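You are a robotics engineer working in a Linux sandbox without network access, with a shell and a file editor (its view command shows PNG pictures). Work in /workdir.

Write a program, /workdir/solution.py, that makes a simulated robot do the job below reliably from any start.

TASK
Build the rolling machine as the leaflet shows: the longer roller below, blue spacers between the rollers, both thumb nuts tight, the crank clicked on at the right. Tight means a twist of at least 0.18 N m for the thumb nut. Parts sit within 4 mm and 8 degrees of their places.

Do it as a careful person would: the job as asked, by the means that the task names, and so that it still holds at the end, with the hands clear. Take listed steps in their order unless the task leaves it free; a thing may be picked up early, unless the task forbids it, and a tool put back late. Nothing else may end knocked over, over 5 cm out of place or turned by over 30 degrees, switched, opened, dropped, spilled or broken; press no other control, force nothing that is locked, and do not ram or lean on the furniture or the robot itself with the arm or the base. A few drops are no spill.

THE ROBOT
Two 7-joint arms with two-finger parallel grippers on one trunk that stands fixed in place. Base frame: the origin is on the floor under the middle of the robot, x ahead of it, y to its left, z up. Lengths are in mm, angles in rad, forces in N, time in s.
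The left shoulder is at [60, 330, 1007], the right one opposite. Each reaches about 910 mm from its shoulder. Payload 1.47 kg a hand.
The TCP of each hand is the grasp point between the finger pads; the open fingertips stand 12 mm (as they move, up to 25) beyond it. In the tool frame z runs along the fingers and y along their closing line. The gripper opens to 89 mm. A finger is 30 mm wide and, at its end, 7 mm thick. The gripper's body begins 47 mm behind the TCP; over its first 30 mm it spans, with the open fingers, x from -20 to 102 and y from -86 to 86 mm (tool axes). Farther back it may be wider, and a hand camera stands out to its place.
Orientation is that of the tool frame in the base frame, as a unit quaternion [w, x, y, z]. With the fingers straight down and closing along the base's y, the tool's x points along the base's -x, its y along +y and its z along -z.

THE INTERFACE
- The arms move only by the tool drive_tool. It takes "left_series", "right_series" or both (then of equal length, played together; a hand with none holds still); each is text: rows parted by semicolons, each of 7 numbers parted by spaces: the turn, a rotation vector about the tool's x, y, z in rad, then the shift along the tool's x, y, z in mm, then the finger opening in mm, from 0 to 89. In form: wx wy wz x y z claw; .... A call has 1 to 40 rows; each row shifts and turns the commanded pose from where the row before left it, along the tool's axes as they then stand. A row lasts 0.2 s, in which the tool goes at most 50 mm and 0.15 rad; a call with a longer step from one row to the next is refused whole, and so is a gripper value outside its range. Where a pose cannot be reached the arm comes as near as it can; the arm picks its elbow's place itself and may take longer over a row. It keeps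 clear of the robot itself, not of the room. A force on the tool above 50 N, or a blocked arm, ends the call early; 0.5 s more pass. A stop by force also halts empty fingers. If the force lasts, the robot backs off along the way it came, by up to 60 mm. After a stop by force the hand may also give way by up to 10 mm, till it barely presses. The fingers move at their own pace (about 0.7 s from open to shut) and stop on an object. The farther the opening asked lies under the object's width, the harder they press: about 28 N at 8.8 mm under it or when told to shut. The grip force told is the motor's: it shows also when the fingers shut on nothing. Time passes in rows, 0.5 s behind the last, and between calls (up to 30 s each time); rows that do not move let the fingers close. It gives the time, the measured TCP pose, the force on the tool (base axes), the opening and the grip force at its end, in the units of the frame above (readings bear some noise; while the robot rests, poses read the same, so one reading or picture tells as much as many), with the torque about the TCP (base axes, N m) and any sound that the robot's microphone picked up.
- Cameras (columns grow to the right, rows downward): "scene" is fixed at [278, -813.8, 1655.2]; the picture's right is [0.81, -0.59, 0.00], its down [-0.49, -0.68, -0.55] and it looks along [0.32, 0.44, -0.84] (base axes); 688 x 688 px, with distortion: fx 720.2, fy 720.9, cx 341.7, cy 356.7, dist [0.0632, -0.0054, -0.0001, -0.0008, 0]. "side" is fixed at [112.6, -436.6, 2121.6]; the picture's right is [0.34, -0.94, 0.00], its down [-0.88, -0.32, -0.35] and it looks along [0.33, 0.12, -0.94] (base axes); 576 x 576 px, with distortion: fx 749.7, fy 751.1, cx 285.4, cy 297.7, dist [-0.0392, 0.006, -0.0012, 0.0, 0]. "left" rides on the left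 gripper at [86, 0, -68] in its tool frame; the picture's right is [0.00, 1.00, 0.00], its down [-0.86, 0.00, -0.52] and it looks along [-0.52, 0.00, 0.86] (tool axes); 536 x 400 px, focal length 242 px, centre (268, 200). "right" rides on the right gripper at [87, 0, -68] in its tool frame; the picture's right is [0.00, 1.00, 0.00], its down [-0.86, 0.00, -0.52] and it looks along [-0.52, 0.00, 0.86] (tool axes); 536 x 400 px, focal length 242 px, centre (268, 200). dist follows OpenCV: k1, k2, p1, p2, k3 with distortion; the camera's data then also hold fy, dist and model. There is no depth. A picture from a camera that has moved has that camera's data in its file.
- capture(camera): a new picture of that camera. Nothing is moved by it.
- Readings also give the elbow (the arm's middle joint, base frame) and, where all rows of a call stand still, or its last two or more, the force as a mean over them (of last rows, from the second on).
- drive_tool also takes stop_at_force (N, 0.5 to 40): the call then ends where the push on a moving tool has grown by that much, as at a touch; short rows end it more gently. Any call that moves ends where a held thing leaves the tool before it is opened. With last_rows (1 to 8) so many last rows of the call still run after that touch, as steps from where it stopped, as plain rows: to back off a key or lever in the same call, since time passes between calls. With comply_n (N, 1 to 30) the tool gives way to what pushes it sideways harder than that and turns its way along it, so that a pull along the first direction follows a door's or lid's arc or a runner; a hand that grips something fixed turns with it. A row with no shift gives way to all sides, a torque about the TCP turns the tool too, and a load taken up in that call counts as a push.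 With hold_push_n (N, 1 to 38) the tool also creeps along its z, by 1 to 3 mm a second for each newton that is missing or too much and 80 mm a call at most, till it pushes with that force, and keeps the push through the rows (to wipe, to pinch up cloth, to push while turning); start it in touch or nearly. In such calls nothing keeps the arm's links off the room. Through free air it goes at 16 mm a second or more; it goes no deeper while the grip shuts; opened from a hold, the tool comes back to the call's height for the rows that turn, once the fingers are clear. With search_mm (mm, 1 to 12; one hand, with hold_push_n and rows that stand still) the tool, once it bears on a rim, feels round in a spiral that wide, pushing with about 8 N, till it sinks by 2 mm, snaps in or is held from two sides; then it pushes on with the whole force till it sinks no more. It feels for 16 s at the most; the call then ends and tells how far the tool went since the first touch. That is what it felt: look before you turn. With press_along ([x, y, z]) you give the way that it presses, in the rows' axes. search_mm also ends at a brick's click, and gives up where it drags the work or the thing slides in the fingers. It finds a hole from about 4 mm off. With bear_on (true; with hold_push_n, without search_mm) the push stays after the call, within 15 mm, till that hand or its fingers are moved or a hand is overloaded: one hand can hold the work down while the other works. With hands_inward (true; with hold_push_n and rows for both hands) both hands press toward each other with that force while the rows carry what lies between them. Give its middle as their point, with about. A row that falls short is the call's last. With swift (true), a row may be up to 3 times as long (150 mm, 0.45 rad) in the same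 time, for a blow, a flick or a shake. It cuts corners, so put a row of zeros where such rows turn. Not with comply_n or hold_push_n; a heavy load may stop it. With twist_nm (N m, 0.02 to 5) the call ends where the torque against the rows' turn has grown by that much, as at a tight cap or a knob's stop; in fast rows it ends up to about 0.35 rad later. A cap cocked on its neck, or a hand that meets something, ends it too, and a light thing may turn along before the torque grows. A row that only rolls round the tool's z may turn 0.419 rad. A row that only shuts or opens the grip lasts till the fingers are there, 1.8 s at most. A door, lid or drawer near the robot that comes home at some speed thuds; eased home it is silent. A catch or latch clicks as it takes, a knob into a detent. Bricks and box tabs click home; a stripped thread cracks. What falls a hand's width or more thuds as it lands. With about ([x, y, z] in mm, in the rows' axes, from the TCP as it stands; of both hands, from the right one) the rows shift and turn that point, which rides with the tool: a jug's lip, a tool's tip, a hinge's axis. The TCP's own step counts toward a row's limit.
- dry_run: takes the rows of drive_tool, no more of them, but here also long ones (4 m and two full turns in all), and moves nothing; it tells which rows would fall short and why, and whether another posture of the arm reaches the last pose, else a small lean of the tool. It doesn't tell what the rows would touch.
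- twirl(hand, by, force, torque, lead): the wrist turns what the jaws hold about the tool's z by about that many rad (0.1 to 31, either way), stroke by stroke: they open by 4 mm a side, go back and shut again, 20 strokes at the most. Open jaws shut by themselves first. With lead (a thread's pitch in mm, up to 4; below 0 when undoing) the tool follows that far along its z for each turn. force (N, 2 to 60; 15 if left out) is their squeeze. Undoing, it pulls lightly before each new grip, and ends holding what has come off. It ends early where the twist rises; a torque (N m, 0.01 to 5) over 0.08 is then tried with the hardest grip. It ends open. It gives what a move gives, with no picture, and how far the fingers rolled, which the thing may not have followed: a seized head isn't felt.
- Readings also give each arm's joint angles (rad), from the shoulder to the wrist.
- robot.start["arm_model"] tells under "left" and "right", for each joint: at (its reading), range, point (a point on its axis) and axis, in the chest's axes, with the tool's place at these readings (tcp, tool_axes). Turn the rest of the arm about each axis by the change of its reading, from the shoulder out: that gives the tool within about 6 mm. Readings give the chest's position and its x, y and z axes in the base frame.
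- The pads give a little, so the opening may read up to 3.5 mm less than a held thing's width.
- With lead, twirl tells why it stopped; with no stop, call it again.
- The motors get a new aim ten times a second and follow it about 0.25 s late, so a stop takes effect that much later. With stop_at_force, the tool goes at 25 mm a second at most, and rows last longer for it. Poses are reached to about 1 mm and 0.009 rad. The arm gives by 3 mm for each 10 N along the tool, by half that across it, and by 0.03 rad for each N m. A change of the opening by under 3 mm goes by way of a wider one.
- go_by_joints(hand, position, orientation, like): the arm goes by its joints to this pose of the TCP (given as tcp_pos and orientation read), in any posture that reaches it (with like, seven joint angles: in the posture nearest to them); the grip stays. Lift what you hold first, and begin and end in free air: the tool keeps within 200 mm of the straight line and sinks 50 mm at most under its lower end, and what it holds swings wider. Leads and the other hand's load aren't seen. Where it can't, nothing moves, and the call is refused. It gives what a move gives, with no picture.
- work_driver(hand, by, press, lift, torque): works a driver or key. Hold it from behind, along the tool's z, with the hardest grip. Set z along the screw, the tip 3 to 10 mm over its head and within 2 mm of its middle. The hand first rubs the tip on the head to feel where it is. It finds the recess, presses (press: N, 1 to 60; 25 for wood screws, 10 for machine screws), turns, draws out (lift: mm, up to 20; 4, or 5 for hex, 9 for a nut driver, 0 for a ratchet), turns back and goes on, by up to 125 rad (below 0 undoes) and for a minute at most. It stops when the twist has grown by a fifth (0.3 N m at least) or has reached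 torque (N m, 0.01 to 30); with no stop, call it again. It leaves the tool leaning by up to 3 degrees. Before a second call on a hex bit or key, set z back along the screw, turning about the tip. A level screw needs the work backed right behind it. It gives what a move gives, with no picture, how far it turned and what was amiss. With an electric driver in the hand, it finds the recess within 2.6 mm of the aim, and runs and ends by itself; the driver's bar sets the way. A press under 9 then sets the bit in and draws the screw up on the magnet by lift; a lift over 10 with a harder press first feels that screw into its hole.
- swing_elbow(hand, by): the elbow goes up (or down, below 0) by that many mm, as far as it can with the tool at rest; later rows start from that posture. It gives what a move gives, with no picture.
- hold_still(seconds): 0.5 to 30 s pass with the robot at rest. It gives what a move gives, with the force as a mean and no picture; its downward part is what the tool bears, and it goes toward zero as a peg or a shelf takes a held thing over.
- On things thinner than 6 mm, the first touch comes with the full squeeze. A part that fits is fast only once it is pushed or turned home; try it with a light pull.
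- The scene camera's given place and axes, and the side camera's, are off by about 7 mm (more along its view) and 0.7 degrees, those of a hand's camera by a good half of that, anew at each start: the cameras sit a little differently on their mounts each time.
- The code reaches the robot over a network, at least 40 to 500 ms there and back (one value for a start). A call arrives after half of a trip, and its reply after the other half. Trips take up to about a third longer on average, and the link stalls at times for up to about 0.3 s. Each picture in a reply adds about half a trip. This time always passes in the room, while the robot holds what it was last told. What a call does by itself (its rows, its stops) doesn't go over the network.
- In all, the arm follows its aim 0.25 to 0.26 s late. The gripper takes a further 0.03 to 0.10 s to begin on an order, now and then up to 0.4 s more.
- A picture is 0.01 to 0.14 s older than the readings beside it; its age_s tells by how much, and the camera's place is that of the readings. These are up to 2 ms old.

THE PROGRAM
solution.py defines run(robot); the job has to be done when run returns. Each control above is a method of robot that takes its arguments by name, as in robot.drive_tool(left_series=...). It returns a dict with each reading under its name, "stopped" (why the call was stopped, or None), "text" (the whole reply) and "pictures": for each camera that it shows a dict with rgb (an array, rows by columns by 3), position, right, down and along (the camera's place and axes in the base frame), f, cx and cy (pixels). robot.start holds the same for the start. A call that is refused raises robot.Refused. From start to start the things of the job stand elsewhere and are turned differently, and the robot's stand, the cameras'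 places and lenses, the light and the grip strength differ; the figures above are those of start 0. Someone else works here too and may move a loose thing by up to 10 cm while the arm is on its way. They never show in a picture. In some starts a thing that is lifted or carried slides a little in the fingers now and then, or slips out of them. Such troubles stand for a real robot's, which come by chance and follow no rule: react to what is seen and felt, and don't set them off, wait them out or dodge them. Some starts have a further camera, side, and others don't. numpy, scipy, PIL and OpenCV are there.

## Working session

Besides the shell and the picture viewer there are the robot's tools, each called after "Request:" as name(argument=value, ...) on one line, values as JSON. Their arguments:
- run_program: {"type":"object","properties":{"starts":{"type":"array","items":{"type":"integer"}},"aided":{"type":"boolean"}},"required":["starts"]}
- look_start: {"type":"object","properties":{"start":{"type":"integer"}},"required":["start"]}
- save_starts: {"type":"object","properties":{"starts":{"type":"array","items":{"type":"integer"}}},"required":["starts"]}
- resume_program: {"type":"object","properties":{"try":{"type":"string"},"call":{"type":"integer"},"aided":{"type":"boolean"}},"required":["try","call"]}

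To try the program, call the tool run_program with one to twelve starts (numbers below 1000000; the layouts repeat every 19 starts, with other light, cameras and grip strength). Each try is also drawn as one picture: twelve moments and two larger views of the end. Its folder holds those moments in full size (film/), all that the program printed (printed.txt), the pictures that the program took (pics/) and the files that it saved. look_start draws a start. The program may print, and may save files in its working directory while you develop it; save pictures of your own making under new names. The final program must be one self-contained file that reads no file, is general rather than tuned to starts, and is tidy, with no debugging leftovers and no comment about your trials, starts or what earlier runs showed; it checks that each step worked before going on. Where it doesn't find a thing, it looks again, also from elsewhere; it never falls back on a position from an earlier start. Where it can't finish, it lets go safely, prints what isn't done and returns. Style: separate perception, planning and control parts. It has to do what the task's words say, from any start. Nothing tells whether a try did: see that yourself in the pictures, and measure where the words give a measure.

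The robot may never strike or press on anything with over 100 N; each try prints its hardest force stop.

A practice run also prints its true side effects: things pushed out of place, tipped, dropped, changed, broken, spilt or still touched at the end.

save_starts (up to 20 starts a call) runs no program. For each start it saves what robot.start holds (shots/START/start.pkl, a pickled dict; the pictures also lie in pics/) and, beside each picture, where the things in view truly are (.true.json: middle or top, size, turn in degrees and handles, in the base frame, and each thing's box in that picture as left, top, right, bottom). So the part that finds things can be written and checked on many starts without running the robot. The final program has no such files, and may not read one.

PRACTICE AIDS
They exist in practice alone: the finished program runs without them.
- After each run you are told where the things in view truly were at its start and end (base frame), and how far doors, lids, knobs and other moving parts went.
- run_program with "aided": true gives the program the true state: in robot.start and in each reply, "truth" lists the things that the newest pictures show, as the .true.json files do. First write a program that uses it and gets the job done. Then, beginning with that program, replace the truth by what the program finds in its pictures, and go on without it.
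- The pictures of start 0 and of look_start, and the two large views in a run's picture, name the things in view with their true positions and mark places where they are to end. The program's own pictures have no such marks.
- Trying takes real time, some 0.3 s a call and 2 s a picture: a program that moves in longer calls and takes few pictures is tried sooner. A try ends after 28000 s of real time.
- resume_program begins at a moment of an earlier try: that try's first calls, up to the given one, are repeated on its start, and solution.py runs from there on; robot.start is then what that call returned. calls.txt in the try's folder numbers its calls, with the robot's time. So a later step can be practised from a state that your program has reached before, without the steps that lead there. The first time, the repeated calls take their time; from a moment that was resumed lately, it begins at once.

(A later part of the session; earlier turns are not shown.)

```bash
cd /workdir && cat src/30_planning.py
```

```text
# =============================================================================
# Planning
# =============================================================================
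class Kinematics:
    """The arm's joint angles for a tool pose, in the posture with the elbow up."""
    USUAL = np.array([0.0, -0.3, 0.0, 1.9, 0.0, 1.0, 0.0])

    def __init__(self, start, name):
        model = start["arm_model"][name]
        chest = np.array(start["chest position"])
        self.at, self.limits = np.array(model["at"]), np.array(model["range"])
        self.axes = np.array(model["axis"]) / np.linalg.norm(model["axis"], axis=1)[:, None]
        self.points = np.array(model["point"]) + chest
        self.tool = pose(model["tcp"] + chest, Rotation.from_matrix(np.array(model["tool_axes"]).T).as_matrix())

    def forward(self, angles):
        """The tool's pose and its Jacobian, with lengths in units of 300 mm."""
        chain, axes, points = np.eye(4), [], []
        turns = Rotation.from_rotvec(self.axes * (angles - self.at)[:, None]).as_matrix()
        for axis, point, rotation in zip(self.axes, self.points, turns):
            axes.append(chain[:3, :3] @ axis)
            points.append(apply(chain, point))
            chain = chain @ pose(point - rotation @ point, rotation)
        tool = chain @ self.tool
        return tool, np.r_[np.cross(axes, tool[:3, 3] - np.array(points)).T / 300, np.array(axes).T]

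    def bearing(self, tool):
        return heading(apply(tool, (0, 0, -250)) - self.points[0])

    def side(self, tool, roll=0.0):
        """The camera's heading, counted on from the arm's as the wrist, at about `roll` rad, has turned it."""
        expected = self.bearing(tool) - np.degrees(roll)
        return expected + (heading(tool[:3, 1]) + 90 - expected + 180) % 360 - 180

    def cramped(self, angles):
        """Whether the shoulder or the wrist has wound up near to its end."""
        room = np.minimum(angles - self.limits[:, 0], self.limits[:, 1] - angles)
        return room[0] < 0.5 or room[6] < 0.05

    def solve(self, tool, margin=0.1):
        """Joint angles that keep clear of the limits and of a stretched elbow; None where there are none."""
        bearing = self.bearing(tool)
        usual = self.USUAL + np.radians([bearing, 0, 0, 0, 0, 0, bearing - self.side(tool)])
        low, high = self.limits[:, 0] + margin, self.limits[:, 1] - margin
        low[3] = 0.72
        angles = usual.copy()
        for step in range(40):
            reached, jacobian = self.forward(angles)
            error = np.r_[(tool[:3, 3] - reached[:3, 3]) / 300, rotation_vector(tool @ inverse(reached))]
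            if step > 10 and np.abs(error).max() < 0.003:
                return angles
            drift = 0.4 * (usual - angles) * [0, 0, 1, 0, 0, 0, 0] if step < 10 else np.zeros(7)
            change = drift + jacobian.T @ np.linalg.solve(jacobian @ jacobian.T + 0.003 * np.eye(6), error - jacobian @ drift)
            angles = np.clip(angles + change / max(1, np.abs(change).max() / 0.4), low, high)
        return None


def hand_shape(opening):
    return [*gripper_shape(opening), *PALM, CAMERA_BODY]


@functools.cache
def hand_points(opening):
    return surface_points(hand_shape(opening), 12.0)


def swept(solids, way):
    """The faces of the room that each solid passes through on a straight way."""
    return [np.unique(ConvexHull(np.r_[solid, solid + way]).equations.round(4), axis=0) for solid in solids]


def least_gap(hulls, points):
    return min(((faces[:, :3] @ points.T + faces[:, 3:]).max(axis=0).min() for faces in hulls if len(points)), default=25.0)


@functools.cache
def hand_hulls(opening, way):
    return swept(hand_shape(opening), way)


def clearance(tool, opening, obstacles, way=(0, 0, 0)):
    """The least gap between the hand and the obstacles' points, as it goes along the way."""
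    local, way = apply(inverse(tool), obstacles), np.round(way @ tool[:3, :3])
    local = local[np.all(np.abs(local - (30, 0, -110) - way / 2) < (100, 110, 170) + np.abs(way) / 2, axis=1)]
    return least_gap(hand_hulls(round(opening), tuple(way)), local)


def route(scene, start, goal, sides, body, via=(), low=False):
    """Poses from over the start to over the goal, on which the points of `body` pass well above all things.

    `sides` are the camera's headings at both ends; `via` are places on the table to pass over.
    A `low` route climbs only where it has to.
    """
    obstacles = scene.obstacles()
    relief = np.full(WORKSPACE.cells, scene.table + 45, np.float32)
    np.maximum.at(relief, WORKSPACE.cell(obstacles), obstacles[:, 2])
    relief = cv2.dilate(relief, cv2.getStructuringElement(cv2.MORPH_ELLIPSE, (21, 21))) + 18

    corners = np.array([point[:2] for point in (start[:3, 3], *via, goal[:3, 3])])
    run = np.r_[0, np.cumsum(np.linalg.norm(np.diff(corners, axis=0), axis=1) + 1e-6)]
    leans = Rotation.from_matrix([turn(Z, -side) @ tool[:3, :3] for side, tool in zip(sides, (start, goal))])
    angle = np.hypot(sides[1] - sides[0], np.degrees((leans[0].inv() * leans[1]).magnitude()))
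    shares = np.linspace(0, 1, int(max(run[-1] / 33, angle / 7.5)) + 2)
    path = [pose([*(np.interp(share * run[-1], run, axis) for axis in corners.T), 0],
                 turn(Z, np.interp(share, (0, 1), sides)) @ Slerp((0, 1), leans)(share).as_matrix()) for share in shares]

    heights = np.array([(relief[WORKSPACE.cell(points)] - points[:, 2]).max() for points in (apply(tool, body) for tool in path)])
    heights[[0, -1]] = np.maximum(heights[[0, -1]], (start[2, 3], goal[2, 3]))
    steps = np.arange(len(path))
    if low:
        heights = (heights - 22 * np.abs(steps[:, None] - steps)).max(axis=1)
    else:
        for first, last in itertools.combinations(steps, 2):
            heights = np.maximum(heights, np.interp(steps, (first, last), heights[[first, last]], left=0, right=0))
    return [shifted(tool, height * Z) for tool, height in zip(path, heights)]


GRIP_DEPTHS = {"spacer": 8, "pressure block": 11, "thumb nut": 11}


def way_in(kind):
    """Shifts from its seat, in the frame's axes, at which the part is looked at, brought on, lined up and let go."""
    level = seat(kind, 0)[2, 3]
    if kind == "crank":
        return np.outer([STUB_END - STUB_ROOT + 12, STUB_END - STUB_ROOT + 4, 0], -Y)
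    if kind == "feed plate":
        return np.array([(-12, 0, STUD_TOP + 8 - level), (-12, 0, PIN_TOP + 8 - level), (0, 0, PIN_TOP + 8 - level), (0, 0, 0)])
    if kind in SLIDERS:
        return np.outer(POST_TOP - level + np.array([24, 2, GRIP_DEPTHS[kind] + 1 - HEIGHTS[kind]]), Z)
    over = (POST_TOP + 17 if "roller" in kind else STUD_TOP + 3) - level
    return np.outer([over + 8, over, 0], Z)


@dataclass(eq=False)
class Grip:
    tool: np.ndarray    # the tool's pose in the part's axes
    width: float
    opening: float      # on the way to the part
    cost: float = 0.0
    slack: float = 2.5  # by how much the width may be off
    slanted: bool = False   # whether the hand comes and goes along its fingers, and not from straight above

    def back(self, tool):
        """The direction in which the hand leaves from the tool pose."""
        return -tool[:3, 2] if self.slanted else Z

    @property
    def release(self):
        """The opening for letting go."""
        return self.width + 6


def grip_at(point, depth, side, tilt, width, opening, cost=0.0, aside=0.0):
    """A grip that has the part's `point` `depth` behind the shut fingertips and `aside` towards the camera."""
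    tool = pose(point, hand_axes(side, tilt)) @ pose((-aside, 0, depth - fingertip(width)))
    return Grip(tool, width, opening, cost)


def fitting_grips(kind):
    """Grips in which the part can be put into the machine."""
    if "roller" in kind:
        return [grip_at((0, 0, 0), 7, side, 15, 28, 46) for side in (90, -90)]
    if kind == "bridge plate":
        return [grip_at((0, 0, 4), depth, side, tilt, 56, 74, cost) for side in (90, -90)
                for depth, tilt, cost in ((9, 0, 0), (9, 15, 1), (9, 30, 2), (3, 0, 2))]
    if kind == "feed plate":
        return [grip_at((0, y, 16), 10.5 - tilt / 5, side, tilt, 6, 20, abs(tilt - 10) / 10, -tilt / 4)
                for y in (66.5, -66.5) for side in (0, 180) for tilt in (0, 10, 20)]
    if kind == "crank":
        return [grip_at((0, 0, 12.5), 6, 0, 45, 22, 40, aside=-7)]
    width, sides = (14, (0, 180)) if kind in SLIDERS else (27.5, range(0, 360, 30))
    return [grip_at((0, 0, HEIGHTS[kind]), GRIP_DEPTHS[kind], side, 0, width, width + 16) for side in sides]


def pinch(part, handle, side, tilt, room, shift=(0, 0, 0)):
    """A grip on a handle of the resting part, with the fingers just clear of what it rests on.

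    The fingers open by `room` more than it is wide; `shift` is along the camera's heading and up.
    """
    axes = turn(Z, side)
    corners = apply(part.pose, handle) @ axes
    low, high = corners.min(axis=0), corners.max(axis=0)
    point, width = axes @ (low + high) / 2, high[1] - low[1]
    aside, lean = -tilt / 5, np.radians(abs(tilt))
    depth = min((point[2] - part.foot[2] - 2 - (15.5 - abs(aside)) * np.sin(lean)) / np.cos(lean), 7)
    tool = grip_at(point + axes @ shift, depth, side, tilt, width, 0, aside=aside).tool
    grip = Grip(inverse(part.pose) @ tool, width, width + room, slack=max(7, width - 13))
    on_pad = apply(inverse(tool), point)
    holds = abs(on_pad[0]) < 16 and on_pad[2] < fingertip(width) + 2
    return grip if holds and clearance(grip.tool, grip.opening, shape_points(part.kind)) > 2 else None


def handles(kind):
    """The corners of those pieces of a small part that can be pinched, each with a cost."""
    if kind == "crank":
        return [(SHAPES[kind][0], 0), (np.maximum(KNOB, (0, -99, 14)), 1.5)]
    return [(np.concatenate(SHAPES[kind]), 0)]


def square_side(part):
    """A heading along one of the part's level axes."""
    return heading(part.pose[:, np.abs(part.pose[2, :3]).argmin()])


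def carrying_grips(part, tilts=(0, 15, -15, 30, 45)):
    """Grips that meet a small part squarely, and will do for laying it somewhere else."""
    sides = square_side(part) + np.arange(0, 360, 30 if part.kind not in SLIDERS and abs(part.pose[2, 2]) > 0.9 else 90)
    grips = []
    for (handle, cost), side, tilt in itertools.product(handles(part.kind), sides, tilts):
        grip = pinch(part, handle, side, tilt, 16) or pinch(part, handle, side, tilt, 10)
        if grip:
            grips.append(replace(grip, cost=cost + abs(tilt - tilts[0]) / 15))
    return grips


def cramped_grips(part):
    """Grips for carrying a small part out of a tight place: askew, off centre, opened less, or from the side."""
    shifts = [(along, 0, up) for along in (0, 5, -5, 10, -10) for up in (0, 6)]
    grips = []
    for (handle, cost), askew, tilt, shift in itertools.product(handles(part.kind), np.arange(0, 360, 22.5), (0, 20, -20, 40, 58), shifts):
        grip = pinch(part, handle, square_side(part) + askew, tilt, 10, shift)
        if grip:
            grips.append(replace(grip, cost=cost + (askew % 90 > 0) + abs(tilt) / 40 + np.linalg.norm(shift) / 6, slanted=tilt > 0))
    return grips


def tipped(part, grip, angle):
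    """The part's rotation once the hand has swung it by the angle about the closing line."""
    return turn((part.pose @ grip.tool)[:3, 1], -angle) @ part.pose[:3, :3]


def toppled(part, grip):
    """The part's rotation once it has been tipped onto its next face; a slider is the same either way up."""
    rotation = tipped(part, grip, 90)
    return rotation @ turn(X, 180) if part.kind in SLIDERS and rotation[2, 2] < -0.9 else rotation


def onward_grips(part):
    """Grips for fitting an upright part, or for tipping another one nearer to upright."""
    if part.upright:
        return fitting_grips(part.kind)
    return [grip for grip in carrying_grips(part, (55, 45)) if toppled(part, grip)[2, 2] > part.pose[2, 2] + 0.5]


def near(points, place, radius):
    return points[np.linalg.norm(points[:, :2] - place[:2], axis=1) < radius]


def gap_to(part, others):
    return min((KDTree(other.points).query(part.points)[0].min() for other in others), default=np.inf)


@dataclass
class Plan:
    part: Part
    grip: Grip
    target: np.ndarray      # where the part is let go: its seat in the frame's axes, or a place in the base frame
    rest: Part = None       # how it lies afterwards, if it is only laid somewhere else


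LOOK_HEIGHTS = (70, 30)
SPOTS = [(x, y, 0) for y in (-250, -290, -210, -330) for x in (-20, -70, 30, -120)]
SWING = 75


class Planner:
    """Plans what to do with one loose part, among all the other things."""

    def __init__(self, kinematics, scene, part):
        self.kinematics, self.scene, self.part = kinematics, scene, part
        self.obstacles = scene.obstacles(part)

    def cost(self, tool, grip, level, back=Z):
        """How awkward it is to come into the tool pose over the level from `back`; infinite where it can't be done."""
        fingers, body = (np.concatenate(placed(shape, tool))[:, 2].min() - level
                         for shape in (gripper_shape(grip.width), [*PALM, CAMERA_BODY]))
        if fingers < 0 or body < 8:
            return np.inf
        way, obstacles, gap = LOOK_HEIGHTS[0] * back, near(self.obstacles, tool[:3, 3], 300), 12
        for start, opening, leg in ((tool, grip.width, 0 * Z), (tool, grip.opening, way), (shifted(tool, way), grip.opening, 120 * Z)):
            gap = min(gap, clearance(start, opening, obstacles, leg) + (0 if leg.any() else 1))
            if gap < 1.5:
                return np.inf
        postures = [self.kinematics.solve(each) for each in (tool, shifted(tool, way))]
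        if any(angles is None for angles in postures):
            return np.inf
        failures = sum(max(difference(tool, failed)) < 12 for failed in self.scene.failed)
        return grip.cost + 0.3 * abs(postures[0][6]) + 0.5 * abs(postures[0][4]) + (12 - gap) / 4 + 5 * failures

    def snags(self, part, back):
        """Whether the part would meet something as it is drawn out that way and then lifted."""
        way = LOOK_HEIGHTS[0] * back
        hulls = swept(part.solids, way) + swept(placed(part.solids, pose(way)), 120 * Z)
        obstacles = near(self.obstacles, part.foot, 130)
        return least_gap(hulls, obstacles[obstacles[:, 2] > part.foot[2] + 12]) < -0.5

    def ranked(self, part, grips, enough=24):
        """Grips in which the part can be taken, as (cost, grip), the best first."""
        level = min(part.foot[2], self.scene.table + 8) if part.kind in LONG_PARTS else part.foot[2]
        options = []
        for grip in sorted(grips, key=lambda grip: grip.cost):
            tool = part.pose @ grip.tool
            cost = self.cost(tool, grip, level, grip.back(tool))
            if np.isfinite(cost) and (part.kind in LONG_PARTS or not self.snags(part, grip.back(tool))):
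                options.append((cost, grip))
            if len(options) == enough:
                break
        return sorted(options, key=lambda option: option[0])

    def fitting(self, end):
        """The best way to take the part straight to its seat; None if there is none."""
        part, frame, kinematics = self.part, self.scene.frame, self.kinematics
        options = []
        for cost, grip in self.ranked(part, fitting_grips(part.kind) if part.upright else []):
            for symmetry in symmetries(part.kind):
                target = seat(part.kind, end) @ symmetry
                tools = [frame @ shifted(target, shift) @ grip.tool for shift in way_in(part.kind)]
                roll = abs(np.radians(kinematics.bearing(tools[-1]) - kinematics.side(tools[-1])))
                if roll < 2.6:
                    options.append((cost + roll, tools, Plan(part, grip, target)))
        obstacles = near(self.obstacles, frame[:3, 3], 300)
        for _, tools, plan in sorted(options, key=lambda option: option[0]):
            if all(kinematics.solve(tool) is not None and clearance(tool, plan.grip.release, obstacles) > 0 for tool in tools):
                return plan
        return None

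    def laying(self, grip, swing, spot):
        """A way to lay the part on the spot, swung over by `swing`, and what that and taking it again cost."""
        part, table = self.part, self.scene.table
        rest = Part(part.kind, spot @ resting(part.kind, toppled(part, grip) if swing else part.pose[:3, :3]))
        if any(len(near(self.obstacles, solid.mean(axis=0), 35)) for solid in rest.solids):
            return np.inf, None
        place = spot @ resting(part.kind, tipped(part, grip, swing))
        fingers = np.concatenate(placed(gripper_shape(grip.width), place @ grip.tool))[:, 2].min()
        place = shifted(place, max(table + 0.5 - fingers, 0) * Z)
        cost = self.cost(place @ grip.tool, grip, table)
        onward = self.ranked(rest, onward_grips(rest), 2) if np.isfinite(cost) else []
        return (cost + onward[0][0], Plan(part, grip, place, rest)) if onward else (np.inf, None)

    def moving(self):
        """The best way to lay a small part on a bare spot, nearer to upright if it can be; None if there is none."""
        part, scene = self.part, self.scene
        if part.kind in LONG_PARTS:
            return None
        spots = apply(scene.frame, SPOTS)
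        ways = [] if part.upright else [(onward_grips, SWING)]
        for grips, swing in [*ways, (carrying_grips, 0), (cramped_grips, 0)]:
            takings = self.ranked(part, grips(part))[:4]
            for spot in spots[scene.room[WORKSPACE.cell(spots)] > 60]:
                options = [(first + cost, plan) for first, grip in takings for yaw in range(0, 360, 30)
                           for cost, plan in [self.laying(grip, swing, pose(spot, turn(Z, yaw)))] if plan]
                if options:
                    return min(options, key=lambda option: option[0])[1]
        return None


def make_plan(kinematics, scene, kind, end):
    """What to do next for fitting a part of the kind: take one, lay one out, or clear a neighbour away."""
    parts = scene.loose_of(kind)
    planners = [Planner(kinematics, scene, part) for part in parts]
    neighbours = sorted((other for other in scene.loose if other.kind != kind and gap_to(other, parts) < 60),
                        key=lambda other: gap_to(other, parts))
    plans = itertools.chain((planner.fitting(end) for planner in planners), (planner.moving() for planner in planners),
                            (Planner(kinematics, scene, other).moving() for other in neighbours))
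    return next((plan for plan in plans if plan), None)


def camera_pose(position, side, tilt):
    """The tool pose that brings the camera to the position."""
    return pose(position, hand_axes(side, tilt)) @ pose(-CAMERA_IN_TOOL)
```

```bash
cd /workdir && cat src/40_control.py
```

```text
# =============================================================================
# Control
# =============================================================================
class Mishap(Exception):
    """A step didn't go as planned; the job may try it again."""


class Impasse(Exception):
    """The job can't go on."""


class Hand:
    """Moves of one arm.

    Rows count from the commanded pose, which isn't told, and the joints stick and slip around it.
    So `aim` estimates it from the rows sent and the poses read, with `doubt` as its variance.
    """
    STICKING = 0.4

    def __init__(self, robot, name):
        self.robot, self.name = robot, name
        self.opening = OPEN
        self.held_width = None
        self.sounds = ""
        self.take(robot.start)

    def reading(self, key):
        return self.reply[f"{self.name}_{key}"]

    @property
    def pose(self):
        w, x, y, z = self.reading("orientation")
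        return pose(self.reading("tcp_pos"), Rotation.from_quat([x, y, z, w]).as_matrix())

    @property
    def width(self):
        return self.reading("gripper_width")

    @property
    def angles(self):
        return np.array(self.reading("joint angles"))

    def take(self, reply):
        """Takes the reply of a call after which the commanded pose is known from the reading alone."""
        self.reply = reply
        self.aim, self.doubt = self.pose, self.STICKING ** 2

    def call(self, control, **arguments):
        """Works one of the robot's controls and checks that nothing was lost; returns why it stopped, if it did."""
        try:
            self.reply = control(**arguments)
        except self.robot.Refused as refusal:
            self.take(self.reply)
            raise Mishap("the arm refused a move") from refusal
        self.sounds += str(self.reply.get("heard") or "")
        stopped = self.reply["stopped"] or ""
        if self.held_width and (self.width < 0.5 * self.held_width or "left the tool" in stopped):
            self.held_width = None
            self.take(self.reply)
            raise Mishap("it slipped out of the fingers")
        return stopped

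    def drive(self, rows, **options):
        """Plays rows of turn and shift; False if they were cut short."""
        for first in range(0, len(rows), 40):
            series = "; ".join(" ".join(f"{value:.5f}" for value in (*row, self.opening)) for row in rows[first:first + 40])
            if self.call(self.robot.drive_tool, **{f"{self.name}_series": series}, **options):
                self.take(self.reply)
                return False
        return True

    def move(self, *goals, step=45.0, **options):
        """Goes through the poses on straight lines, `step` mm to a row at most; False if it was cut short."""
        rows = []
        for goal in goals:
            spin, shift = rotation_vector(inverse(self.aim) @ goal), goal[:3, 3] - self.aim[:3, 3]
            count = int(max(np.linalg.norm(shift) / step, np.linalg.norm(spin) / 0.145)) + 1
            for number in range(count):
                axes = self.aim[:3, :3] @ Rotation.from_rotvec(spin * number / count).as_matrix()
                rows.append(np.r_[spin, axes.T @ shift] / count)
            self.aim = goal
            self.doubt += (0.008 * np.linalg.norm(shift)) ** 2 + (3 * np.linalg.norm(spin)) ** 2 + 0.01
        if not self.drive(rows, **options):
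            return False
        miss = inverse(self.aim) @ self.pose
        gain = 1.0 if np.linalg.norm(miss[:3, 3]) > 3 else self.doubt / (self.doubt + self.STICKING ** 2)
        self.aim = nudged(self.aim, gain * np.r_[miss[:3, 3], rotation_vector(miss)])
        self.doubt = gain * self.STICKING ** 2
        return True

    def go(self, *goals, force=8.0):
        """Goes slowly through poses near things, and expects no touch."""
        if not self.move(*goals, step=10, stop_at_force=force):
            raise Mishap("the hand met something")

    def settle(self, goal, rounds=4):
        """Goes to a near pose as exactly as the arm can."""
        for _ in range(rounds):
            self.go(goal)
            distance, angle = difference(self.pose, goal)
            if distance < 0.5 and angle < 0.3 and self.doubt < 0.08:
                break
        if difference(self.pose, goal)[0] > 3:
            raise Mishap("the arm doesn't get there")

    def feel(self, by, force, step=2.0):
        """Goes by the given shift or till a touch; returns how far it went."""
        start = self.aim[:3, 3]
        self.move(shifted(self.aim, by), step=step, stop_at_force=force)
        return (self.pose[:3, 3] - start) @ by / np.linalg.norm(by)

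    def search(self, direction, force, radius):
        """Presses along the direction and feels round for the hole; returns how far it went."""
        start = self.pose
        self.drive([np.zeros(6)] * 3, hold_push_n=force, search_mm=radius, press_along=(direction @ start[:3, :3]).tolist())
        self.take(self.reply)
        return (self.pose[:3, 3] - start[:3, 3]) @ direction

    def open(self, opening):
        self.opening, self.held_width = opening, None
        self.drive([np.zeros(6)])

    def grip(self, width, slack=2.5):
        """Shuts the fingers; True if they stop on something of about that width."""
        self.open(0.0)
        if abs(self.width - width) < slack:
            self.held_width = self.width
        return self.held_width is not None

    def twirl(self, by, **options):
        """Turns what is between the fingers; returns why that stopped, if it did."""
        self.held_width = None
        stopped = self.call(self.robot.twirl, hand=self.name, by=by, **options)
        self.take(self.reply)
        self.opening = self.width
        return stopped

    def swing(self, goal, angles):
        """Goes by the joints, into the posture nearest to the angles."""
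        x, y, z, w = Rotation.from_matrix(goal[:3, :3]).as_quat().tolist()
        self.call(self.robot.go_by_joints, hand=self.name, position=goal[:3, 3].tolist(), orientation=[w, x, y, z],
                  like=angles.tolist())
        self.take(self.reply)

    def picture(self):
        return self.robot.capture(camera=self.name)["pictures"][self.name]
```

```bash
cd /workdir && cat src/50_job.py
```

```text
# =============================================================================
# The job
# =============================================================================
STEPS = (("drive roller", 0), ("spacer", LEFT), ("spacer", RIGHT), ("plain roller", 0),
         ("pressure block", LEFT), ("pressure block", RIGHT), ("bridge plate", 0),
         ("thumb nut", LEFT), ("thumb nut", RIGHT), ("feed plate", 0), ("crank", 0))
NUT_TORQUE, NUT_PITCH = 0.27, 1.5
ATTEMPTS = 8

# Viewpoints: the camera's place from the frame's foot, and the hand's side and tilt.
ROUND_THE_FRAME = (((0, 40, 280), 90, 10), ((60, 0, 270), 0, 0), ((-30, 0, 280), 0, 30), ((0, -20, 280), -90, 25),
                   ((0, -170, 240), -90, -15), ((-130, -70, 240), -150, -15))
OVER_THE_TABLE = (((-60, -340, 310), -90, 25), ((10, -230, 300), 0, 30), ((-90, -230, 300), 0, 5), ((-90, 0, 300), 0, 5),
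                  ((-70, 215, 290), 0, 5), ((10, 215, 290), 0, 25), ((80, 0, 320), 0, 20))


def name_of(kind, end):
    return {LEFT: "left ", RIGHT: "right ", 0: ""}[end] + kind


class Builder:
    def __init__(self, robot):
        self.robot = robot
        self.hand = Hand(robot, "right")
        self.kinematics = Kinematics(robot.start, "right")
        self.lens = Lens()
        self.scene = None
        self.plan = None        # the plan last followed
        self.held = None        # the part in the hand, posed in tool axes
        self.home = None        # the tool's pose with that part in its seat
        self.handled = set()    # the kinds on which the fingers have shut in this step
        self.attempt = 0        # how often this step has gone wrong
        self.way_out = []       # tool poses that lead away from the things, the next one last
        self.done = []

    # ---- getting about and looking
    def pass_over(self, goal, via=()):
        """Goes above all things to over the goal; returns the pose that it was to get to."""
        hand = self.hand
        body = hand_points(round(hand.width if self.held else hand.opening))
        if self.held:
            body = np.r_[body, self.held.points]
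        sides = self.kinematics.side(hand.pose, hand.angles[6]), self.kinematics.side(goal)
        path = route(self.scene, hand.pose, goal, sides, body, via, low=self.held and self.held.kind not in LONG_PARTS)
        if difference(hand.pose, path[0])[0] > 3:
            hand.go(path[0])
        if not hand.move(*path[1:]):
            raise Mishap("the arm was stopped on its way")
        return path[-1]

    def travel(self, goal, via=()):
        """Goes to the goal; an arm that has wound itself up is first swung, high over the table, into its usual posture."""
        hand = self.hand
        over = self.pass_over(goal, via)
        distance, angle = difference(hand.pose, over)
        angles = self.kinematics.solve(over, 0.03)
        cramped = self.held is None and self.kinematics.cramped(hand.angles)
        if angles is not None and (distance > 8 or angle > 4 or cramped or np.abs(angles - hand.angles)[3:].max() > 1.6):
            high = self.scene.frame[:3, 3] + (-100, -100, 330)
            hand.go(shifted(hand.pose, max(self.scene.table + 200 - hand.pose[2, 3], 40) * Z))
            hand.move(pose(high, hand.pose[:3, :3]))
            hand.swing(pose(high, goal[:3, :3]), angles)
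            over = self.pass_over(goal)
        if difference(over, goal)[0] > 3:
            hand.go(goal)

    def look(self):
        return View(self.hand.picture(), self.hand.pose, self.hand.width, self.lens)

    def look_from(self, viewpoints, aside=0):
        views = []
        for offset, side, tilt in viewpoints:
            self.hand.opening = OPEN
            self.travel(camera_pose(self.scene.frame[:3, 3] + offset + aside, side, tilt))
            views.append(self.look())
        return views

    def look_at_post(self, end):
        """A view of the post's outside, between the open fingers."""
        self.hand.opening = OPEN
        self.travel(self.scene.frame @ pose((0, end * 135, 160), hand_axes(end * 90)))
        return self.look()

    def look_for_frame(self):
        """Views from high over the table, as many as it takes to find the frame in them."""
        first, *others = (camera_pose((x, y, 1120), 0, 30) for x, y in ((540, -440), (560, -120), (460, -280), (660, -280)))
        self.hand.swing(first, self.kinematics.solve(first))
        picture = self.hand.picture()
        self.lens.table_hue = learn_table_hue(picture["rgb"])
        views = [View(picture, self.hand.pose, self.hand.width, self.lens)]
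        for viewpoint in others:
            self.hand.move(viewpoint)
            views.append(self.look())
            fit = find_frame(views)
            note("rough frame", fit.pose, fit.support)
            if fit.support > 0.15:
                self.scene = Scene(fit.pose)
                return views
        raise Impasse("the frame isn't found")

    def measure_frame(self):
        """Finds the frame's exact pose and the hand camera's offset together; returns the views taken for that."""
        for aside in ((0, 0, 0), (-20, 15, 10)):
            views = self.look_from(ROUND_THE_FRAME, np.array(aside))
            for reach in (15, 3):
                fit = fit_outline(views, FRAME, "red", self.scene.frame, (20, 20, 10, 0, 0, 5), reach, calibrate=True)
                self.scene.frame = fit.pose
            note("frame", fit.pose, fit.support, self.lens.mount)
            if fit.support > 0.4:
                return views
        raise Impasse("the frame can't be measured")

    def set_up(self):
        """Parks the left hand, and finds the frame, the leaflet and all parts."""
        left = Hand(self.robot, "left")
        left.move(pose((330, 300, 1120), left.pose[:3, :3]))
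        views = self.look_for_frame()
        close = self.measure_frame()
        views += self.look_from(OVER_THE_TABLE)
        self.scene.leaflet = [find_leaflet(views + close, self.scene.frame)]
        self.scene.update(views + close[:2], SHAPES)
        note("parts", [(p.kind, p.pose, p.support) for p in self.scene.loose])

    def survey(self, kind):
        """Looks again for the parts that are still to be built in, and from more places while one of the kind is missing."""
        wanted = [step[0] for step in STEPS[len(self.done):]]
        aside = self.attempt % 4 * np.array([-8, (-1) ** self.attempt * 15, 5])
        views = []
        for viewpoints, shift in ((OVER_THE_TABLE, aside), (ROUND_THE_FRAME, aside), (OVER_THE_TABLE, aside + (50, -45, 0))):
            views += self.look_from(viewpoints, shift)
            self.scene.update(views, set(wanted), kind)
            note("survey", [(p.kind, p.pose, p.support) for p in self.scene.loose if p.kind == kind])
            if len(self.scene.loose_of(kind)) >= wanted.count(kind):
                break
        if not self.scene.loose_of(kind):
            raise Impasse(f"no {kind} is found")

    # ---- taking and laying down
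    def approach(self, part, grip):
        """Comes to the part with two looks at it; False if they don't show it as it was planned for."""
        hand, views, planned = self.hand, [], part.pose
        back = grip.back(planned @ grip.tool)
        hand.opening = grip.opening
        self.travel(shifted(planned @ grip.tool, LOOK_HEIGHTS[0] * back))
        self.way_out = [hand.aim]
        for height in LOOK_HEIGHTS:
            if views:
                hand.go(shifted(part.pose @ grip.tool, height * back))
            views.append(self.look())
            seen = self.scene.look_closely(views, part)
            show(views[-1], (seen or part).solids)
            if seen is None:
                self.scene.loose.remove(part)
                return False
            part.pose, part.support = seen.pose, seen.support
            distance, angle = difference(planned, seen.pose)
            if distance > 12 or angle > 20:
                return False
        return True

    def pick(self, part, grip):
        """Takes and lifts the part; False if it isn't found as it was planned for."""
        hand = self.hand
        try:
            if not self.approach(part, grip):
                self.back_out()
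                return False
            tool = part.pose @ grip.tool
            back = grip.back(tool)
            hand.settle(shifted(tool, 24 * back), 2)
            hand.go(shifted(tool, back), force=5)
            hand.settle(tool, 2)
            self.handled.add(part.kind)
            if not hand.grip(grip.width, grip.slack):
                raise Mishap("the fingers missed it")
            self.scene.loose.remove(part)
            self.held = Part(part.kind, inverse(hand.pose) @ part.pose)
            note("  gripped", hand.width, self.held.pose @ grip.tool)
            hand.go(shifted(hand.aim, (LOOK_HEIGHTS[0] if grip.slanted else 25) * back), force=12)
        except Mishap:
            self.scene.failed.append(part.pose @ grip.tool)
            raise
        self.way_out = []
        return True

    def let_go(self):
        if self.hand.opening == 0:
            self.hand.open(max(self.plan.grip.release, self.hand.width + 6))
        self.held = None

    def back_out(self):
        while self.way_out:
            self.hand.go(self.way_out.pop(), force=15)

    def lay_down(self, place, rest):
        """Sets the held part down at the place by feel; it is then expected to lie as `rest`."""
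        hold, over = self.held.pose, shifted(place, 25 * Z)
        self.travel(over @ inverse(hold))
        self.way_out = [shifted(self.hand.aim, 15 * Z)]
        if self.held.kind in LONG_PARTS:
            hold = fit_held(self.look(), self.held)[0]
        self.hand.settle(over @ inverse(hold), 2)
        went = self.hand.feel(-33 * Z, 4)
        if went < 20:       # the arm's own jolt may have passed for a touch
            went += self.hand.feel((went - 33) * Z, 6)
        note("  laid", went)
        self.let_go()
        self.scene.loose.insert(0, rest)
        self.back_out()

    def fetch(self, kind, end):
        """Takes a part of the kind in a grip for fitting it, after laying it out for that if need be."""
        for _ in range(ATTEMPTS):
            plan = make_plan(self.kinematics, self.scene, kind, end)
            if plan is None:
                raise Mishap("none is known that can be taken")
            self.plan = plan
            note("  plan", plan.part.kind, plan.part.pose, plan.part.pose @ plan.grip.tool, plan.grip.width, plan.grip.opening, *((plan.target, plan.rest.pose) if plan.rest else ()))
            if self.pick(plan.part, plan.grip):
                if plan.rest is None:
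                    self.home = self.scene.frame @ plan.target @ plan.grip.tool
                    return
                self.lay_down(plan.target, plan.rest)
        raise Mishap("it doesn't lie so that it can be taken")

    # ---- fitting
    def line_up(self, target, via):
        """Holds the part right before its seat, by a look at both; returns the shift that is left to go."""
        scene, kind = self.scene, self.held.kind
        shifts = way_in(kind)
        if self.way_out:
            self.back_out()
        else:
            self.travel(scene.frame @ shifted(target, shifts[0]) @ inverse(self.held.pose), via)
        view = self.look()
        hold, slide = fit_held(view, self.held)
        load = placed(SHAPES[kind], view.tool @ hold)
        fit = fit_outline([view], FRAME, "red", scene.frame, (1.5, 1.5, 0.5, 0, 0, 0.1), 3, load + scene.machine[len(FRAME):])
        note("  frame", fit.support, fit.points, inverse(scene.frame) @ fit.pose)
        show(view, load, placed(FRAME, fit.pose))
        if kind not in LONG_PARTS and slide > SLID + 0.5 * self.attempt:
            raise Mishap("it has slid in the fingers")
        tools = [fit.pose @ shifted(target, shift) @ inverse(hold) for shift in shifts]
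        self.home, self.way_out = tools[-1], tools[:1]
        for tool in tools[1:-2]:
            self.hand.go(tool)
            self.way_out.append(tool)
        self.hand.settle(tools[-2])
        self.way_out.append(tools[-2])
        note("  above", inverse(tools[-2]) @ self.hand.pose)
        return tools[-1][:3, 3] - tools[-2][:3, 3]

    def push_in(self, way):
        """Pushes a roller or plate along the way, feeling round if it is stopped; True if it gets to the end."""
        length = np.linalg.norm(way)
        needed = length - (2 if "roller" in self.held.kind else 3)
        went = self.hand.feel(way * (length + 2) / length, 10)
        note("  pushed", went, "of", length)
        if went < needed:
            went += self.hand.search(way / length, 10, 3)
            note("  searched", went, "of", length)
        return went > needed

    def drop_in(self, way):
        """Starts a spacer or block in its slot, and lets it slide on down; False if the slot isn't found."""
        grip = self.plan.grip
        went = self.hand.feel(way, 8, 1)
        note("  pushed", went, "of", np.linalg.norm(way))
        if went < np.linalg.norm(way) - 2.2:
            return False
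        self.hand.open(grip.release)
        self.hand.go(shifted(self.home, 3 * Z))     # so that the fingers can't shut on the post
        if self.hand.grip(grip.width):
            raise Mishap("it sticks in the slot")
        return True

    def screw_on(self, way):
        """Sets the nut on the stud and tightens it; False if the stud isn't found."""
        went = self.hand.feel(way * 0.6, 4, 1)
        note("  pushed", went)
        if went < 5.5:
            went += self.hand.search(-Z, 6, 3)
            note("  searched", went)
        if went < 5.5:
            return False
        self.tighten()
        return True

    def tighten(self):
        """Turns the nut till the torque is there, with the nut down on the bridge."""
        hand, self.held = self.hand, None
        for _ in range(5):
            stopped = hand.twirl(31, lead=NUT_PITCH, torque=NUT_TORQUE)
            if stopped:
                break
        note("  tight at", hand.pose[2, 3] - self.home[2, 3])
        if "torque asked for" not in stopped or hand.pose[2, 3] > self.home[2, 3] + 5:
            raise Mishap("it doesn't get tight")

    def click_on(self, way):
        """Starts the crank on the stub and presses it home; False if it isn't fast then."""
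        went = self.hand.feel(way, 8, 1)
        note("  pushed", went, "of", np.linalg.norm(way))
        if went < 8:
            went += self.hand.search(self.scene.frame[:3, 1], 10, 3)
            note("  searched", went)
        return went > 8 and self.press_home()

    def press_home(self):
        """Presses the crank till it clicks; True if it then stands a light pull."""
        hand, grip, inward = self.hand, self.plan.grip, self.scene.frame[:3, 1]
        for beyond in (14, 22):
            left = (self.home - hand.pose)[:3, 3] @ inward
            hand.feel((left + beyond) * inward, 34, 1)
            note("  pressed to", (self.home - hand.pose)[:3, 3] @ inward, hand.sounds)
            hand.feel(-3 * inward, 30)
            if "snap" in hand.sounds:
                break
        hand.open(grip.release)
        hand.grip(grip.width)
        hand.feel(-10 * inward, 4, 1)
        note("  pulled to", (self.home - hand.pose)[:3, 3] @ inward)
        return (self.home - hand.pose)[:3, 3] @ inward < 5

    def fit(self, kind, end):
        """Fetches a part and puts it in; where it meets an edge, it is offered a little to either side."""
        self.fetch(kind, end)
        fasten = {"spacer": self.drop_in, "pressure block": self.drop_in, "thumb nut": self.screw_on,
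                  "crank": self.click_on}.get(kind, self.push_in)
        via = apply(self.scene.frame, [(-115, -POST_Y - 30, 0), (-115, POST_Y - 30, 0)]) if end == LEFT else ()
        for offset in (0, 0, 1.2, -1.2, 2.4, -2.4):
            self.hand.sounds = ""
            if fasten(self.line_up(shifted(self.plan.target, offset * X), via)):
                return
        raise Mishap("it doesn't go in")

    def fasten_again(self, kind):
        """Takes hold of a nut or the crank that sits in its place after a mishap, and makes it fast."""
        hand, grip = self.hand, self.plan.grip
        if kind == "thumb nut":
            hand.opening = 0
            self.travel(shifted(self.home, 40 * Z))
            self.way_out = [hand.aim]
            hand.feel(-32 * Z, 3, 1)
            top = hand.pose
            hand.go(shifted(top, 6 * Z))
            hand.open(grip.opening)
            hand.go(shifted(top, -GRIP_DEPTHS[kind] * Z))
            self.tighten()
        elif kind == "crank":
            outward = -self.scene.frame[:3, 1]
            hand.opening = grip.opening
            self.travel(shifted(self.home, 35 * outward))
            self.way_out = [hand.aim]
            hand.go(shifted(self.home, 4 * outward))
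            if not (hand.grip(grip.width) and self.press_home()):
                raise Mishap("it doesn't click on")

    # ---- checking and starting over
    def sits(self, kind, end):
        """Whether looks from the side show the part in its seat, or a nut on its way there."""
        places = [self.scene.frame @ shifted(seat(kind, end), lift * Z) for lift in ((0, 5, 10) if kind == "thumb nut" else (0,))]
        for post in (LEFT, RIGHT) if kind == "feed plate" else (end or RIGHT,):
            view = self.look_at_post(post)
            value = max(presence(view, kind, place, self.scene.machine) for place in places)
            note("  presence", kind, post, value)
            show(view, placed(SHAPES[kind], places[0]))
            if value < 0.6:
                return False
        return True

    def get_clear(self):
        """Gets the hand away from the things, and lays down what it still holds; a hand that is caught lets go."""
        hand, plan = self.hand, self.plan
        try:
            if self.held is None or hand.held_width is None:
                self.let_go()
            self.back_out()
            if self.held:
                self.lay_down(*((plan.target, plan.rest) if plan.rest else (plan.part.pose, plan.part)))
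        except Mishap:
            self.let_go()
            self.way_out = self.way_out or [hand.pose @ pose(-30 * Z)]
            raise

    def install(self, kind, end):
        """Does one step of the leaflet and checks it; after a mishap it takes stock and tries again."""
        self.home, self.handled = None, set()
        for self.attempt in range(ATTEMPTS):
            try:
                self.get_clear()
                if self.home is not None and self.sits(kind, end):
                    self.fasten_again(kind)
                else:
                    if self.attempt:
                        self.survey(kind)
                    self.fit(kind, end)
                self.let_go()
                self.back_out()
                if self.sits(kind, end):
                    return
                raise Mishap("it isn't seen in its place")
            except Mishap as mishap:
                print(f"The {name_of(kind, end)}: {mishap}.")
                note("MISHAP", kind, end, mishap)
                self.scene.tumbled |= self.handled
        raise Impasse(f"the {name_of(kind, end)} can't be fitted")

    def build(self):
        if self.scene is None:
            self.set_up()
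        for kind, end in STEPS[len(self.done):]:
            mark(self)
            note("STEP", (kind, end))
            self.install(kind, end)
            self.scene.built.append(Part(kind, self.scene.frame @ seat(kind, end)))
            self.done.append((kind, end))

    def withdraw(self):
        if self.scene:
            self.get_clear()
            self.travel(pose(self.scene.frame[:3, 3] + (-120, -200, 260), hand_axes(0)))


def run(robot):
    builder = Builder(robot)
    for action in (builder.build, builder.withdraw):
        try:
            action()
        except (Mishap, Impasse) as trouble:
            print(f"Stopped: {trouble}.")
    missing = [name_of(*step) for step in STEPS if step not in builder.done]
    print(f"Not done: {', '.join(missing)}." if missing else "The machine is built.")
```

```bash
cd /workdir && cat dev/off.py; cat dev/t37.py; ls dev; ls runs | tail -30
```

```text
import sys,glob,pickle,time
sys.path.insert(0,'/workdir/dev')
import numpy as np
np.set_printoptions(suppress=True,linewidth=200,precision=2)
for f in sorted(glob.glob('/workdir/src/*.py')): exec(compile(open(f).read(),f,'exec'))
def toolpose(st,h='right'):
    q=st[h+'_orientation']; return pose(st[h+'_tcp_pos'],Rotation.from_quat([q[1],q[2],q[3],q[0]]).as_matrix())
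def views(path,lens):
    S=pickle.load(open(path,'rb'))
    return [View(s['pictures']['right'],toolpose(s['state']),s['state']['right_gripper_width'],lens) for s in S],S
def draw(v,sets,k=1.0,crop=None,gam=0.7):
    im=(255*(v.image[...,::-1]/255)**gam).astype(np.uint8); o=np.zeros(2)
    if crop is not None:
        c,r=crop; o=np.clip(np.round(c).astype(int)-r,0,v.size-2*r); im=im[o[1]:o[1]+2*r,o[0]:o[0]+2*r]
    im=cv2.resize(im,None,fx=k,fy=k,interpolation=cv2.INTER_CUBIC)
    for n,(sol,cov) in enumerate(sets):
        for a in outline(v,sol,cov)[1]: cv2.circle(im,tuple(np.int32(((a-o+.5)*k-.5)*16)),8,[(0,255,255),(255,0,255),(255,255,0),(0,255,0)][n%4],-1,cv2.LINE_AA,4)
    return im
def grid(ims,cols,name='/workdir/pics/a.png'):
    h=max(i.shape[0] for i in ims); w=max(i.shape[1] for i in ims); M=np.zeros(((len(ims)+cols-1)//cols*h,cols*w,3),np.uint8)
    for k,im in enumerate(ims): M[k//cols*h:k//cols*h+im.shape[0],k%cols*w:k%cols*w+im.shape[1]]=im if im.ndim==3 else im[...,None]
    cv2.imwrite(name,M)

def note(*a): pass
def show(*a): pass
def back(v):
    if isinstance(v, list): return [back(x) for x in v]
    if isinstance(v, tuple) and len(v) == 3 and isinstance(v[0], str) and v[0] == '@':
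        o = object.__new__(globals()[v[1]]); o.__dict__.update({k: back(x) for k, x in v[2].items()}); return o
    return v
def state(run,n=None):
    f=sorted(glob.glob(f'/workdir/runs/{run}/state*.pkl'),key=lambda f:int(f.split('state')[-1][:-4]))
    f=f[-1] if n is None else f'/workdir/runs/{run}/state{n:03d}.pkl'
    return {k:back(v) for k,v in pickle.load(open(f,'rb')).items()}
def shot(run,n,lens):
    s=pickle.load(open(f'/workdir/runs/{run}/shot{n:03d}.pkl','rb'))
    v=View(s['pictures']['right'],toolpose(s['state']),s['state']['right_gripper_width'],lens); v.truth=s['truth']; return v
def tp(t):
    n={'gap spacer':'spacer'}.get(t['name'],t['name']); c=np.array(t['centre'])
    if n=='crank': a=np.radians(t['yaw']); return n,pose(c-21*np.array([np.cos(a),np.sin(a),1]),turn(Z,t['yaw']))
    if 'roller' in n: R=turn(Z,t['yaw']+180); return n,pose(c+(R[:,1]*9.5 if 'drive' in n else 0),R)
    return n,pose(c-[0,0,t['size'][2]/2],turn(Z,t['yaw']+90))
from t29 import *
for run in sys.argv[1:]:
    st=state(run,min(int(f.split('state')[-1][:-4]) for f in glob.glob(f'/workdir/runs/{run}/state*.pkl'))); sc=scene_of(st); kin=st['kinematics']; out=[]; t0=time.time()
    for kind,end in STEPS:
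        ps=sc.loose_of(kind)
        if not ps: out.append('NONE '+kind); sc.built.append(Part(kind,sc.frame@seat(kind,end))); continue
        p=ps[0]; pl=Planner(kin,sc,p); plan=pl.fitting(end)
        if plan is None:
            mv=pl.moving()
            out.append(f'{kind[:5]}: MOVE '+('NONE' if mv is None else f'c{mv.grip.cost:.1f} w{mv.grip.width}'))
            if mv: sc.loose.remove(p); p=mv.rest; sc.loose.append(p); plan=Planner(kin,sc,p).fitting(end); out[-1]+=' ok' if plan else ' THEN NONE'
        else:
            t=sc.frame@plan.target@plan.grip.tool
            out.append(f'{kind[:2]} {(kin.side(t)):.0f}'+(f' c{plan.grip.cost:.1f}' if 'plate' in kind else ''))
        sc.loose.remove(p); sc.built.append(Part(kind,sc.frame@seat(kind,end)))
    print(run[4:],' | '.join(out),round(time.time()-t0,1),flush=True)
ba.py
cal.pkl
cam.py
crop.py
e1.py
e2.py
e3.py
e4.py
fit.py
hook.py
lg.sh
lib0.py
lib1.py
meas.py
mk.sh
mont.py
off.py
res.py
scatter.py
t1.py
t10.py
t11.py
t2.py
t20.py
t21.py
t22.py
t23.py
t24.py
t25.py
t26.py
t27.py
t28.py
t29.py
t3.py
t30.py
t31.py
t32.py
t33.py
t34.py
t35.py
t36.py
t37.py
t38.py
t4.py
t40.py
t41.py
t42.py
t43.py
t44.py
t45.py
t46.py
t47.py
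t48.py
t49.py
t5.py
t6.py
t7.py
t8.py
t9.py
x0.npy
x1.py
x2.py
x3.py
x4.py
x5.py
x_grip.py
x_res.py
x_setup.py
011_start15
011_start16
011_start17
011_start18
011_start7
011_start8
011_start9
012_start8
013_start10
013_start15
013_start16
013_start17
013_start18
013_start7
014_start16
014_start17
014_start19
014_start20
014_start21
014_start22
014_start23
014_start24
015_start25
015_start27
015_start28
015_start30
015_start31
015_start32
015_start33
015_start34
```

View /workdir/start0/pics/000_scene.png

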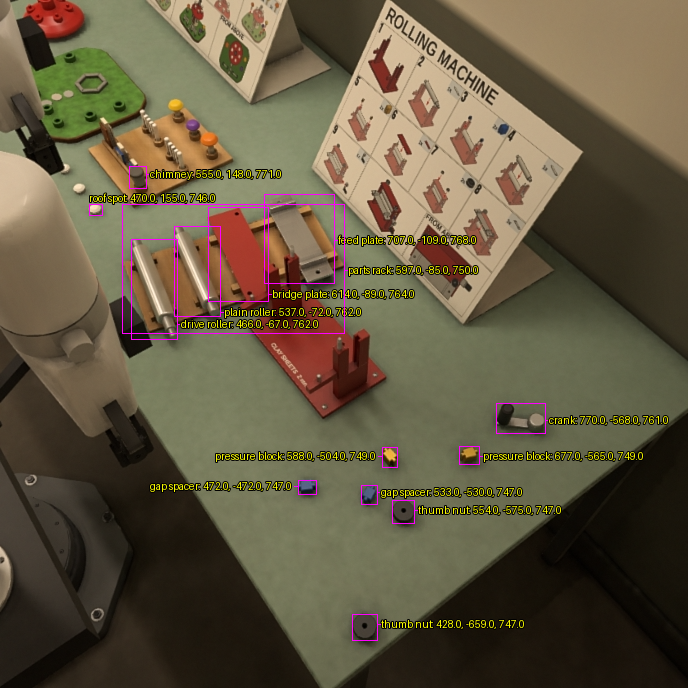

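```bash
cd /workdir/dev && cat t29.py && export OMP_NUM_THREADS=1 && (timeout 500 python3 t37.py 014_start16 014_start17 014_start19 014_start20 014_start21 014_start22 014_start23 014_start24 > /tmp/a.txt 2>&1 &  timeout 500 python3 t37.py 015_start25 015_start27 015_start28 015_start30 015_start31 015_start32 015_start33 015_start34 > /tmp/b.txt 2>&1; wait; cat /tmp/a.txt /tmp/b.txt)
```

```text
# set-up finder on stored runs
from off import *
def tall(V): 
    T={}
    for v in V:
        for t in v.truth or []: T[(t['name'],tuple(np.round(t['centre'],-1)))]=t
    return [t for t in T.values() if {'gap spacer':'spacer'}.get(t['name'],t['name']) in SHAPES]
def report(sc,T):
    out=[];used=[]
    for t in T:
        n={'gap spacer':'spacer'}.get(t['name'],t['name'])
        def mid(p): c=np.concatenate(p.solids); return (c.min(0)+c.max(0))/2
        m=[p for p in sc.loose if p.kind==n and np.linalg.norm(mid(p)-t['centre'])<9]
        if any(p.kind==n and np.linalg.norm(mid(p)-t['centre'])<12 for p in sc.built): continue
        out.append(f'{n[:5]} {m[0].support:.2f}'+('' if m[0].upright and t['tilt']<5 and t['foot_top_z'][0]<742 or n in LONG_PARTS else f' [up {m[0].pose[2,:3].round()} z{m[0].foot[2]:.0f} true t{t["tilt"]} z{t["foot_top_z"][0]}]') if m else f'MISSED {n} {t["centre"]} t{t["tilt"]}'); used+=m
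    return ' '.join(out)+' | FALSE '+str([(p.kind,p.foot.round().tolist(),round(p.support,2)) for p in sc.loose if p not in used])
def scene_of(st):
    sc=st['scene']; sc.__dict__.setdefault('failed',[]); sc.__dict__.setdefault('tumbled',set()); return sc
if __name__=='__main__':
  for run in sys.argv[1:]:
    st=state(run,min(int(f.split('state')[-1][:-4]) for f in glob.glob(f'/workdir/runs/{run}/state*.pkl'))); sc=scene_of(st); V=[shot(run,n,st['lens']) for n in range(15)]
    t0=time.time(); sc.update(V[:2]+V[8:15]+V[2:4],SHAPES)
    print(run,round(time.time()-t0),report(sc,tall(V)),flush=True)
start16 dr 90 | sp 0 | sp 0 | pl 90 | pr 0 | pr 0 | br 90 c0.0 | th 30 | th 0 | fe 0 c0.0 | crank: MOVE c1.0 w21.999999999999943 ok 13.7
start17 dr 90 | sp -0 | sp -0 | pl 90 | pr -0 | pr -0 | br 90 c0.0 | th -0 | th -0 | fe -0 c0.0 | crank: MOVE c0.0 w22.000000000000114 ok 10.5
start19 dr 90 | sp 0 | sp 0 | pl 90 | pr 0 | pr 0 | br 90 c0.0 | th 0 | th 0 | fe 0 c0.0 | crank: MOVE c1.0 w22.000000000000057 ok 14.4
start20 dr 90 | sp 0 | sp 0 | pl 90 | pr 0 | pr 0 | br 90 c0.0 | th 0 | th 0 | fe 0 c0.0 | crank: MOVE c0.0 w21.999999999999996 ok 10.3
start21 dr 90 | sp 0 | space: MOVE c0.0 w23.800000000000068 ok | pl 90 | pr 0 | pr 0 | br 90 c0.0 | th 30 | th 0 | fe 0 c0.0 | crank: MOVE c1.5 w17.60000000000002 ok 17.7
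start22 dr 90 | sp -0 | sp -0 | pl 90 | pr -0 | pr -0 | br 90 c0.0 | th -0 | th -0 | fe -0 c0.0 | crank: MOVE c0.0 w22.0 ok 10.1
start23 dr 90 | sp -0 | sp -0 | pl 90 | pr -0 | pr -0 | br 90 c1.0 | th -0 | th -0 | fe -0 c1.0 | crank: MOVE c1.0 w22.0 ok 15.5
start24 dr 90 | sp 0 | sp 0 | pl 90 | pr 0 | pr 0 | br 90 c0.0 | th 0 | th 0 | fe 0 c0.0 | cr -90 3.9
start25 dr 90 | sp -0 | sp -0 | pl 90 | pr -0 | press: MOVE c0.0 w23.80000000000001 ok | br 90 c0.0 | th 30 | th -0 | fe -0 c0.0 | cr -90 12.8
start27 dr 90 | sp 0 | sp 0 | pl 90 | pr 0 | pr 0 | br 90 c0.0 | th 30 | th 0 | fe 0 c0.0 | cr -90 3.7
start28 dr 90 | sp -0 | sp -0 | pl 90 | pr -0 | pr -0 | br 90 c0.0 | th 30 | th -0 | fe -0 c0.0 | crank: MOVE c0.0 w22.000000000000114 ok 10.1
start30 dr 90 | sp -0 | sp -0 | pl 90 | pr -0 | pr -0 | br 90 c0.0 | th -0 | th -0 | fe -0 c0.0 | crank: MOVE c0.0 w22.000000000000057 ok 9.2
start31 NONE drive roller | sp -0 | sp -0 | pl 90 | pr -0 | pr -0 | br 90 c0.0 | th -0 | th -0 | fe -0 c0.0 | crank: MOVE c0.0 w22.0 ok 8.7
start32 dr 90 | sp -0 | sp -0 | pl 90 | pr -0 | pr -0 | br 90 c0.0 | th 30 | th -0 | fe -0 c0.0 | crank: MOVE c0.0 w22.0 ok 9.0
start33 dr 90 | sp 0 | sp 0 | pl 90 | press: MOVE c0.0 w23.800000000000068 ok | press: MOVE c2.0 w23.80000000000001 ok | br 90 c0.0 | th 0 | th 0 | fe 0 c0.0 | crank: MOVE c0.0 w21.999999999999886 ok 20.1
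start34 dr 90 | sp -0 | sp -0 | pl 90 | pr -0 | pr -0 | br 90 c0.0 | th 30 | th -0 | fe -0 c0.0 | crank: MOVE c0.0 w21.999999999999773 ok 10.1
```

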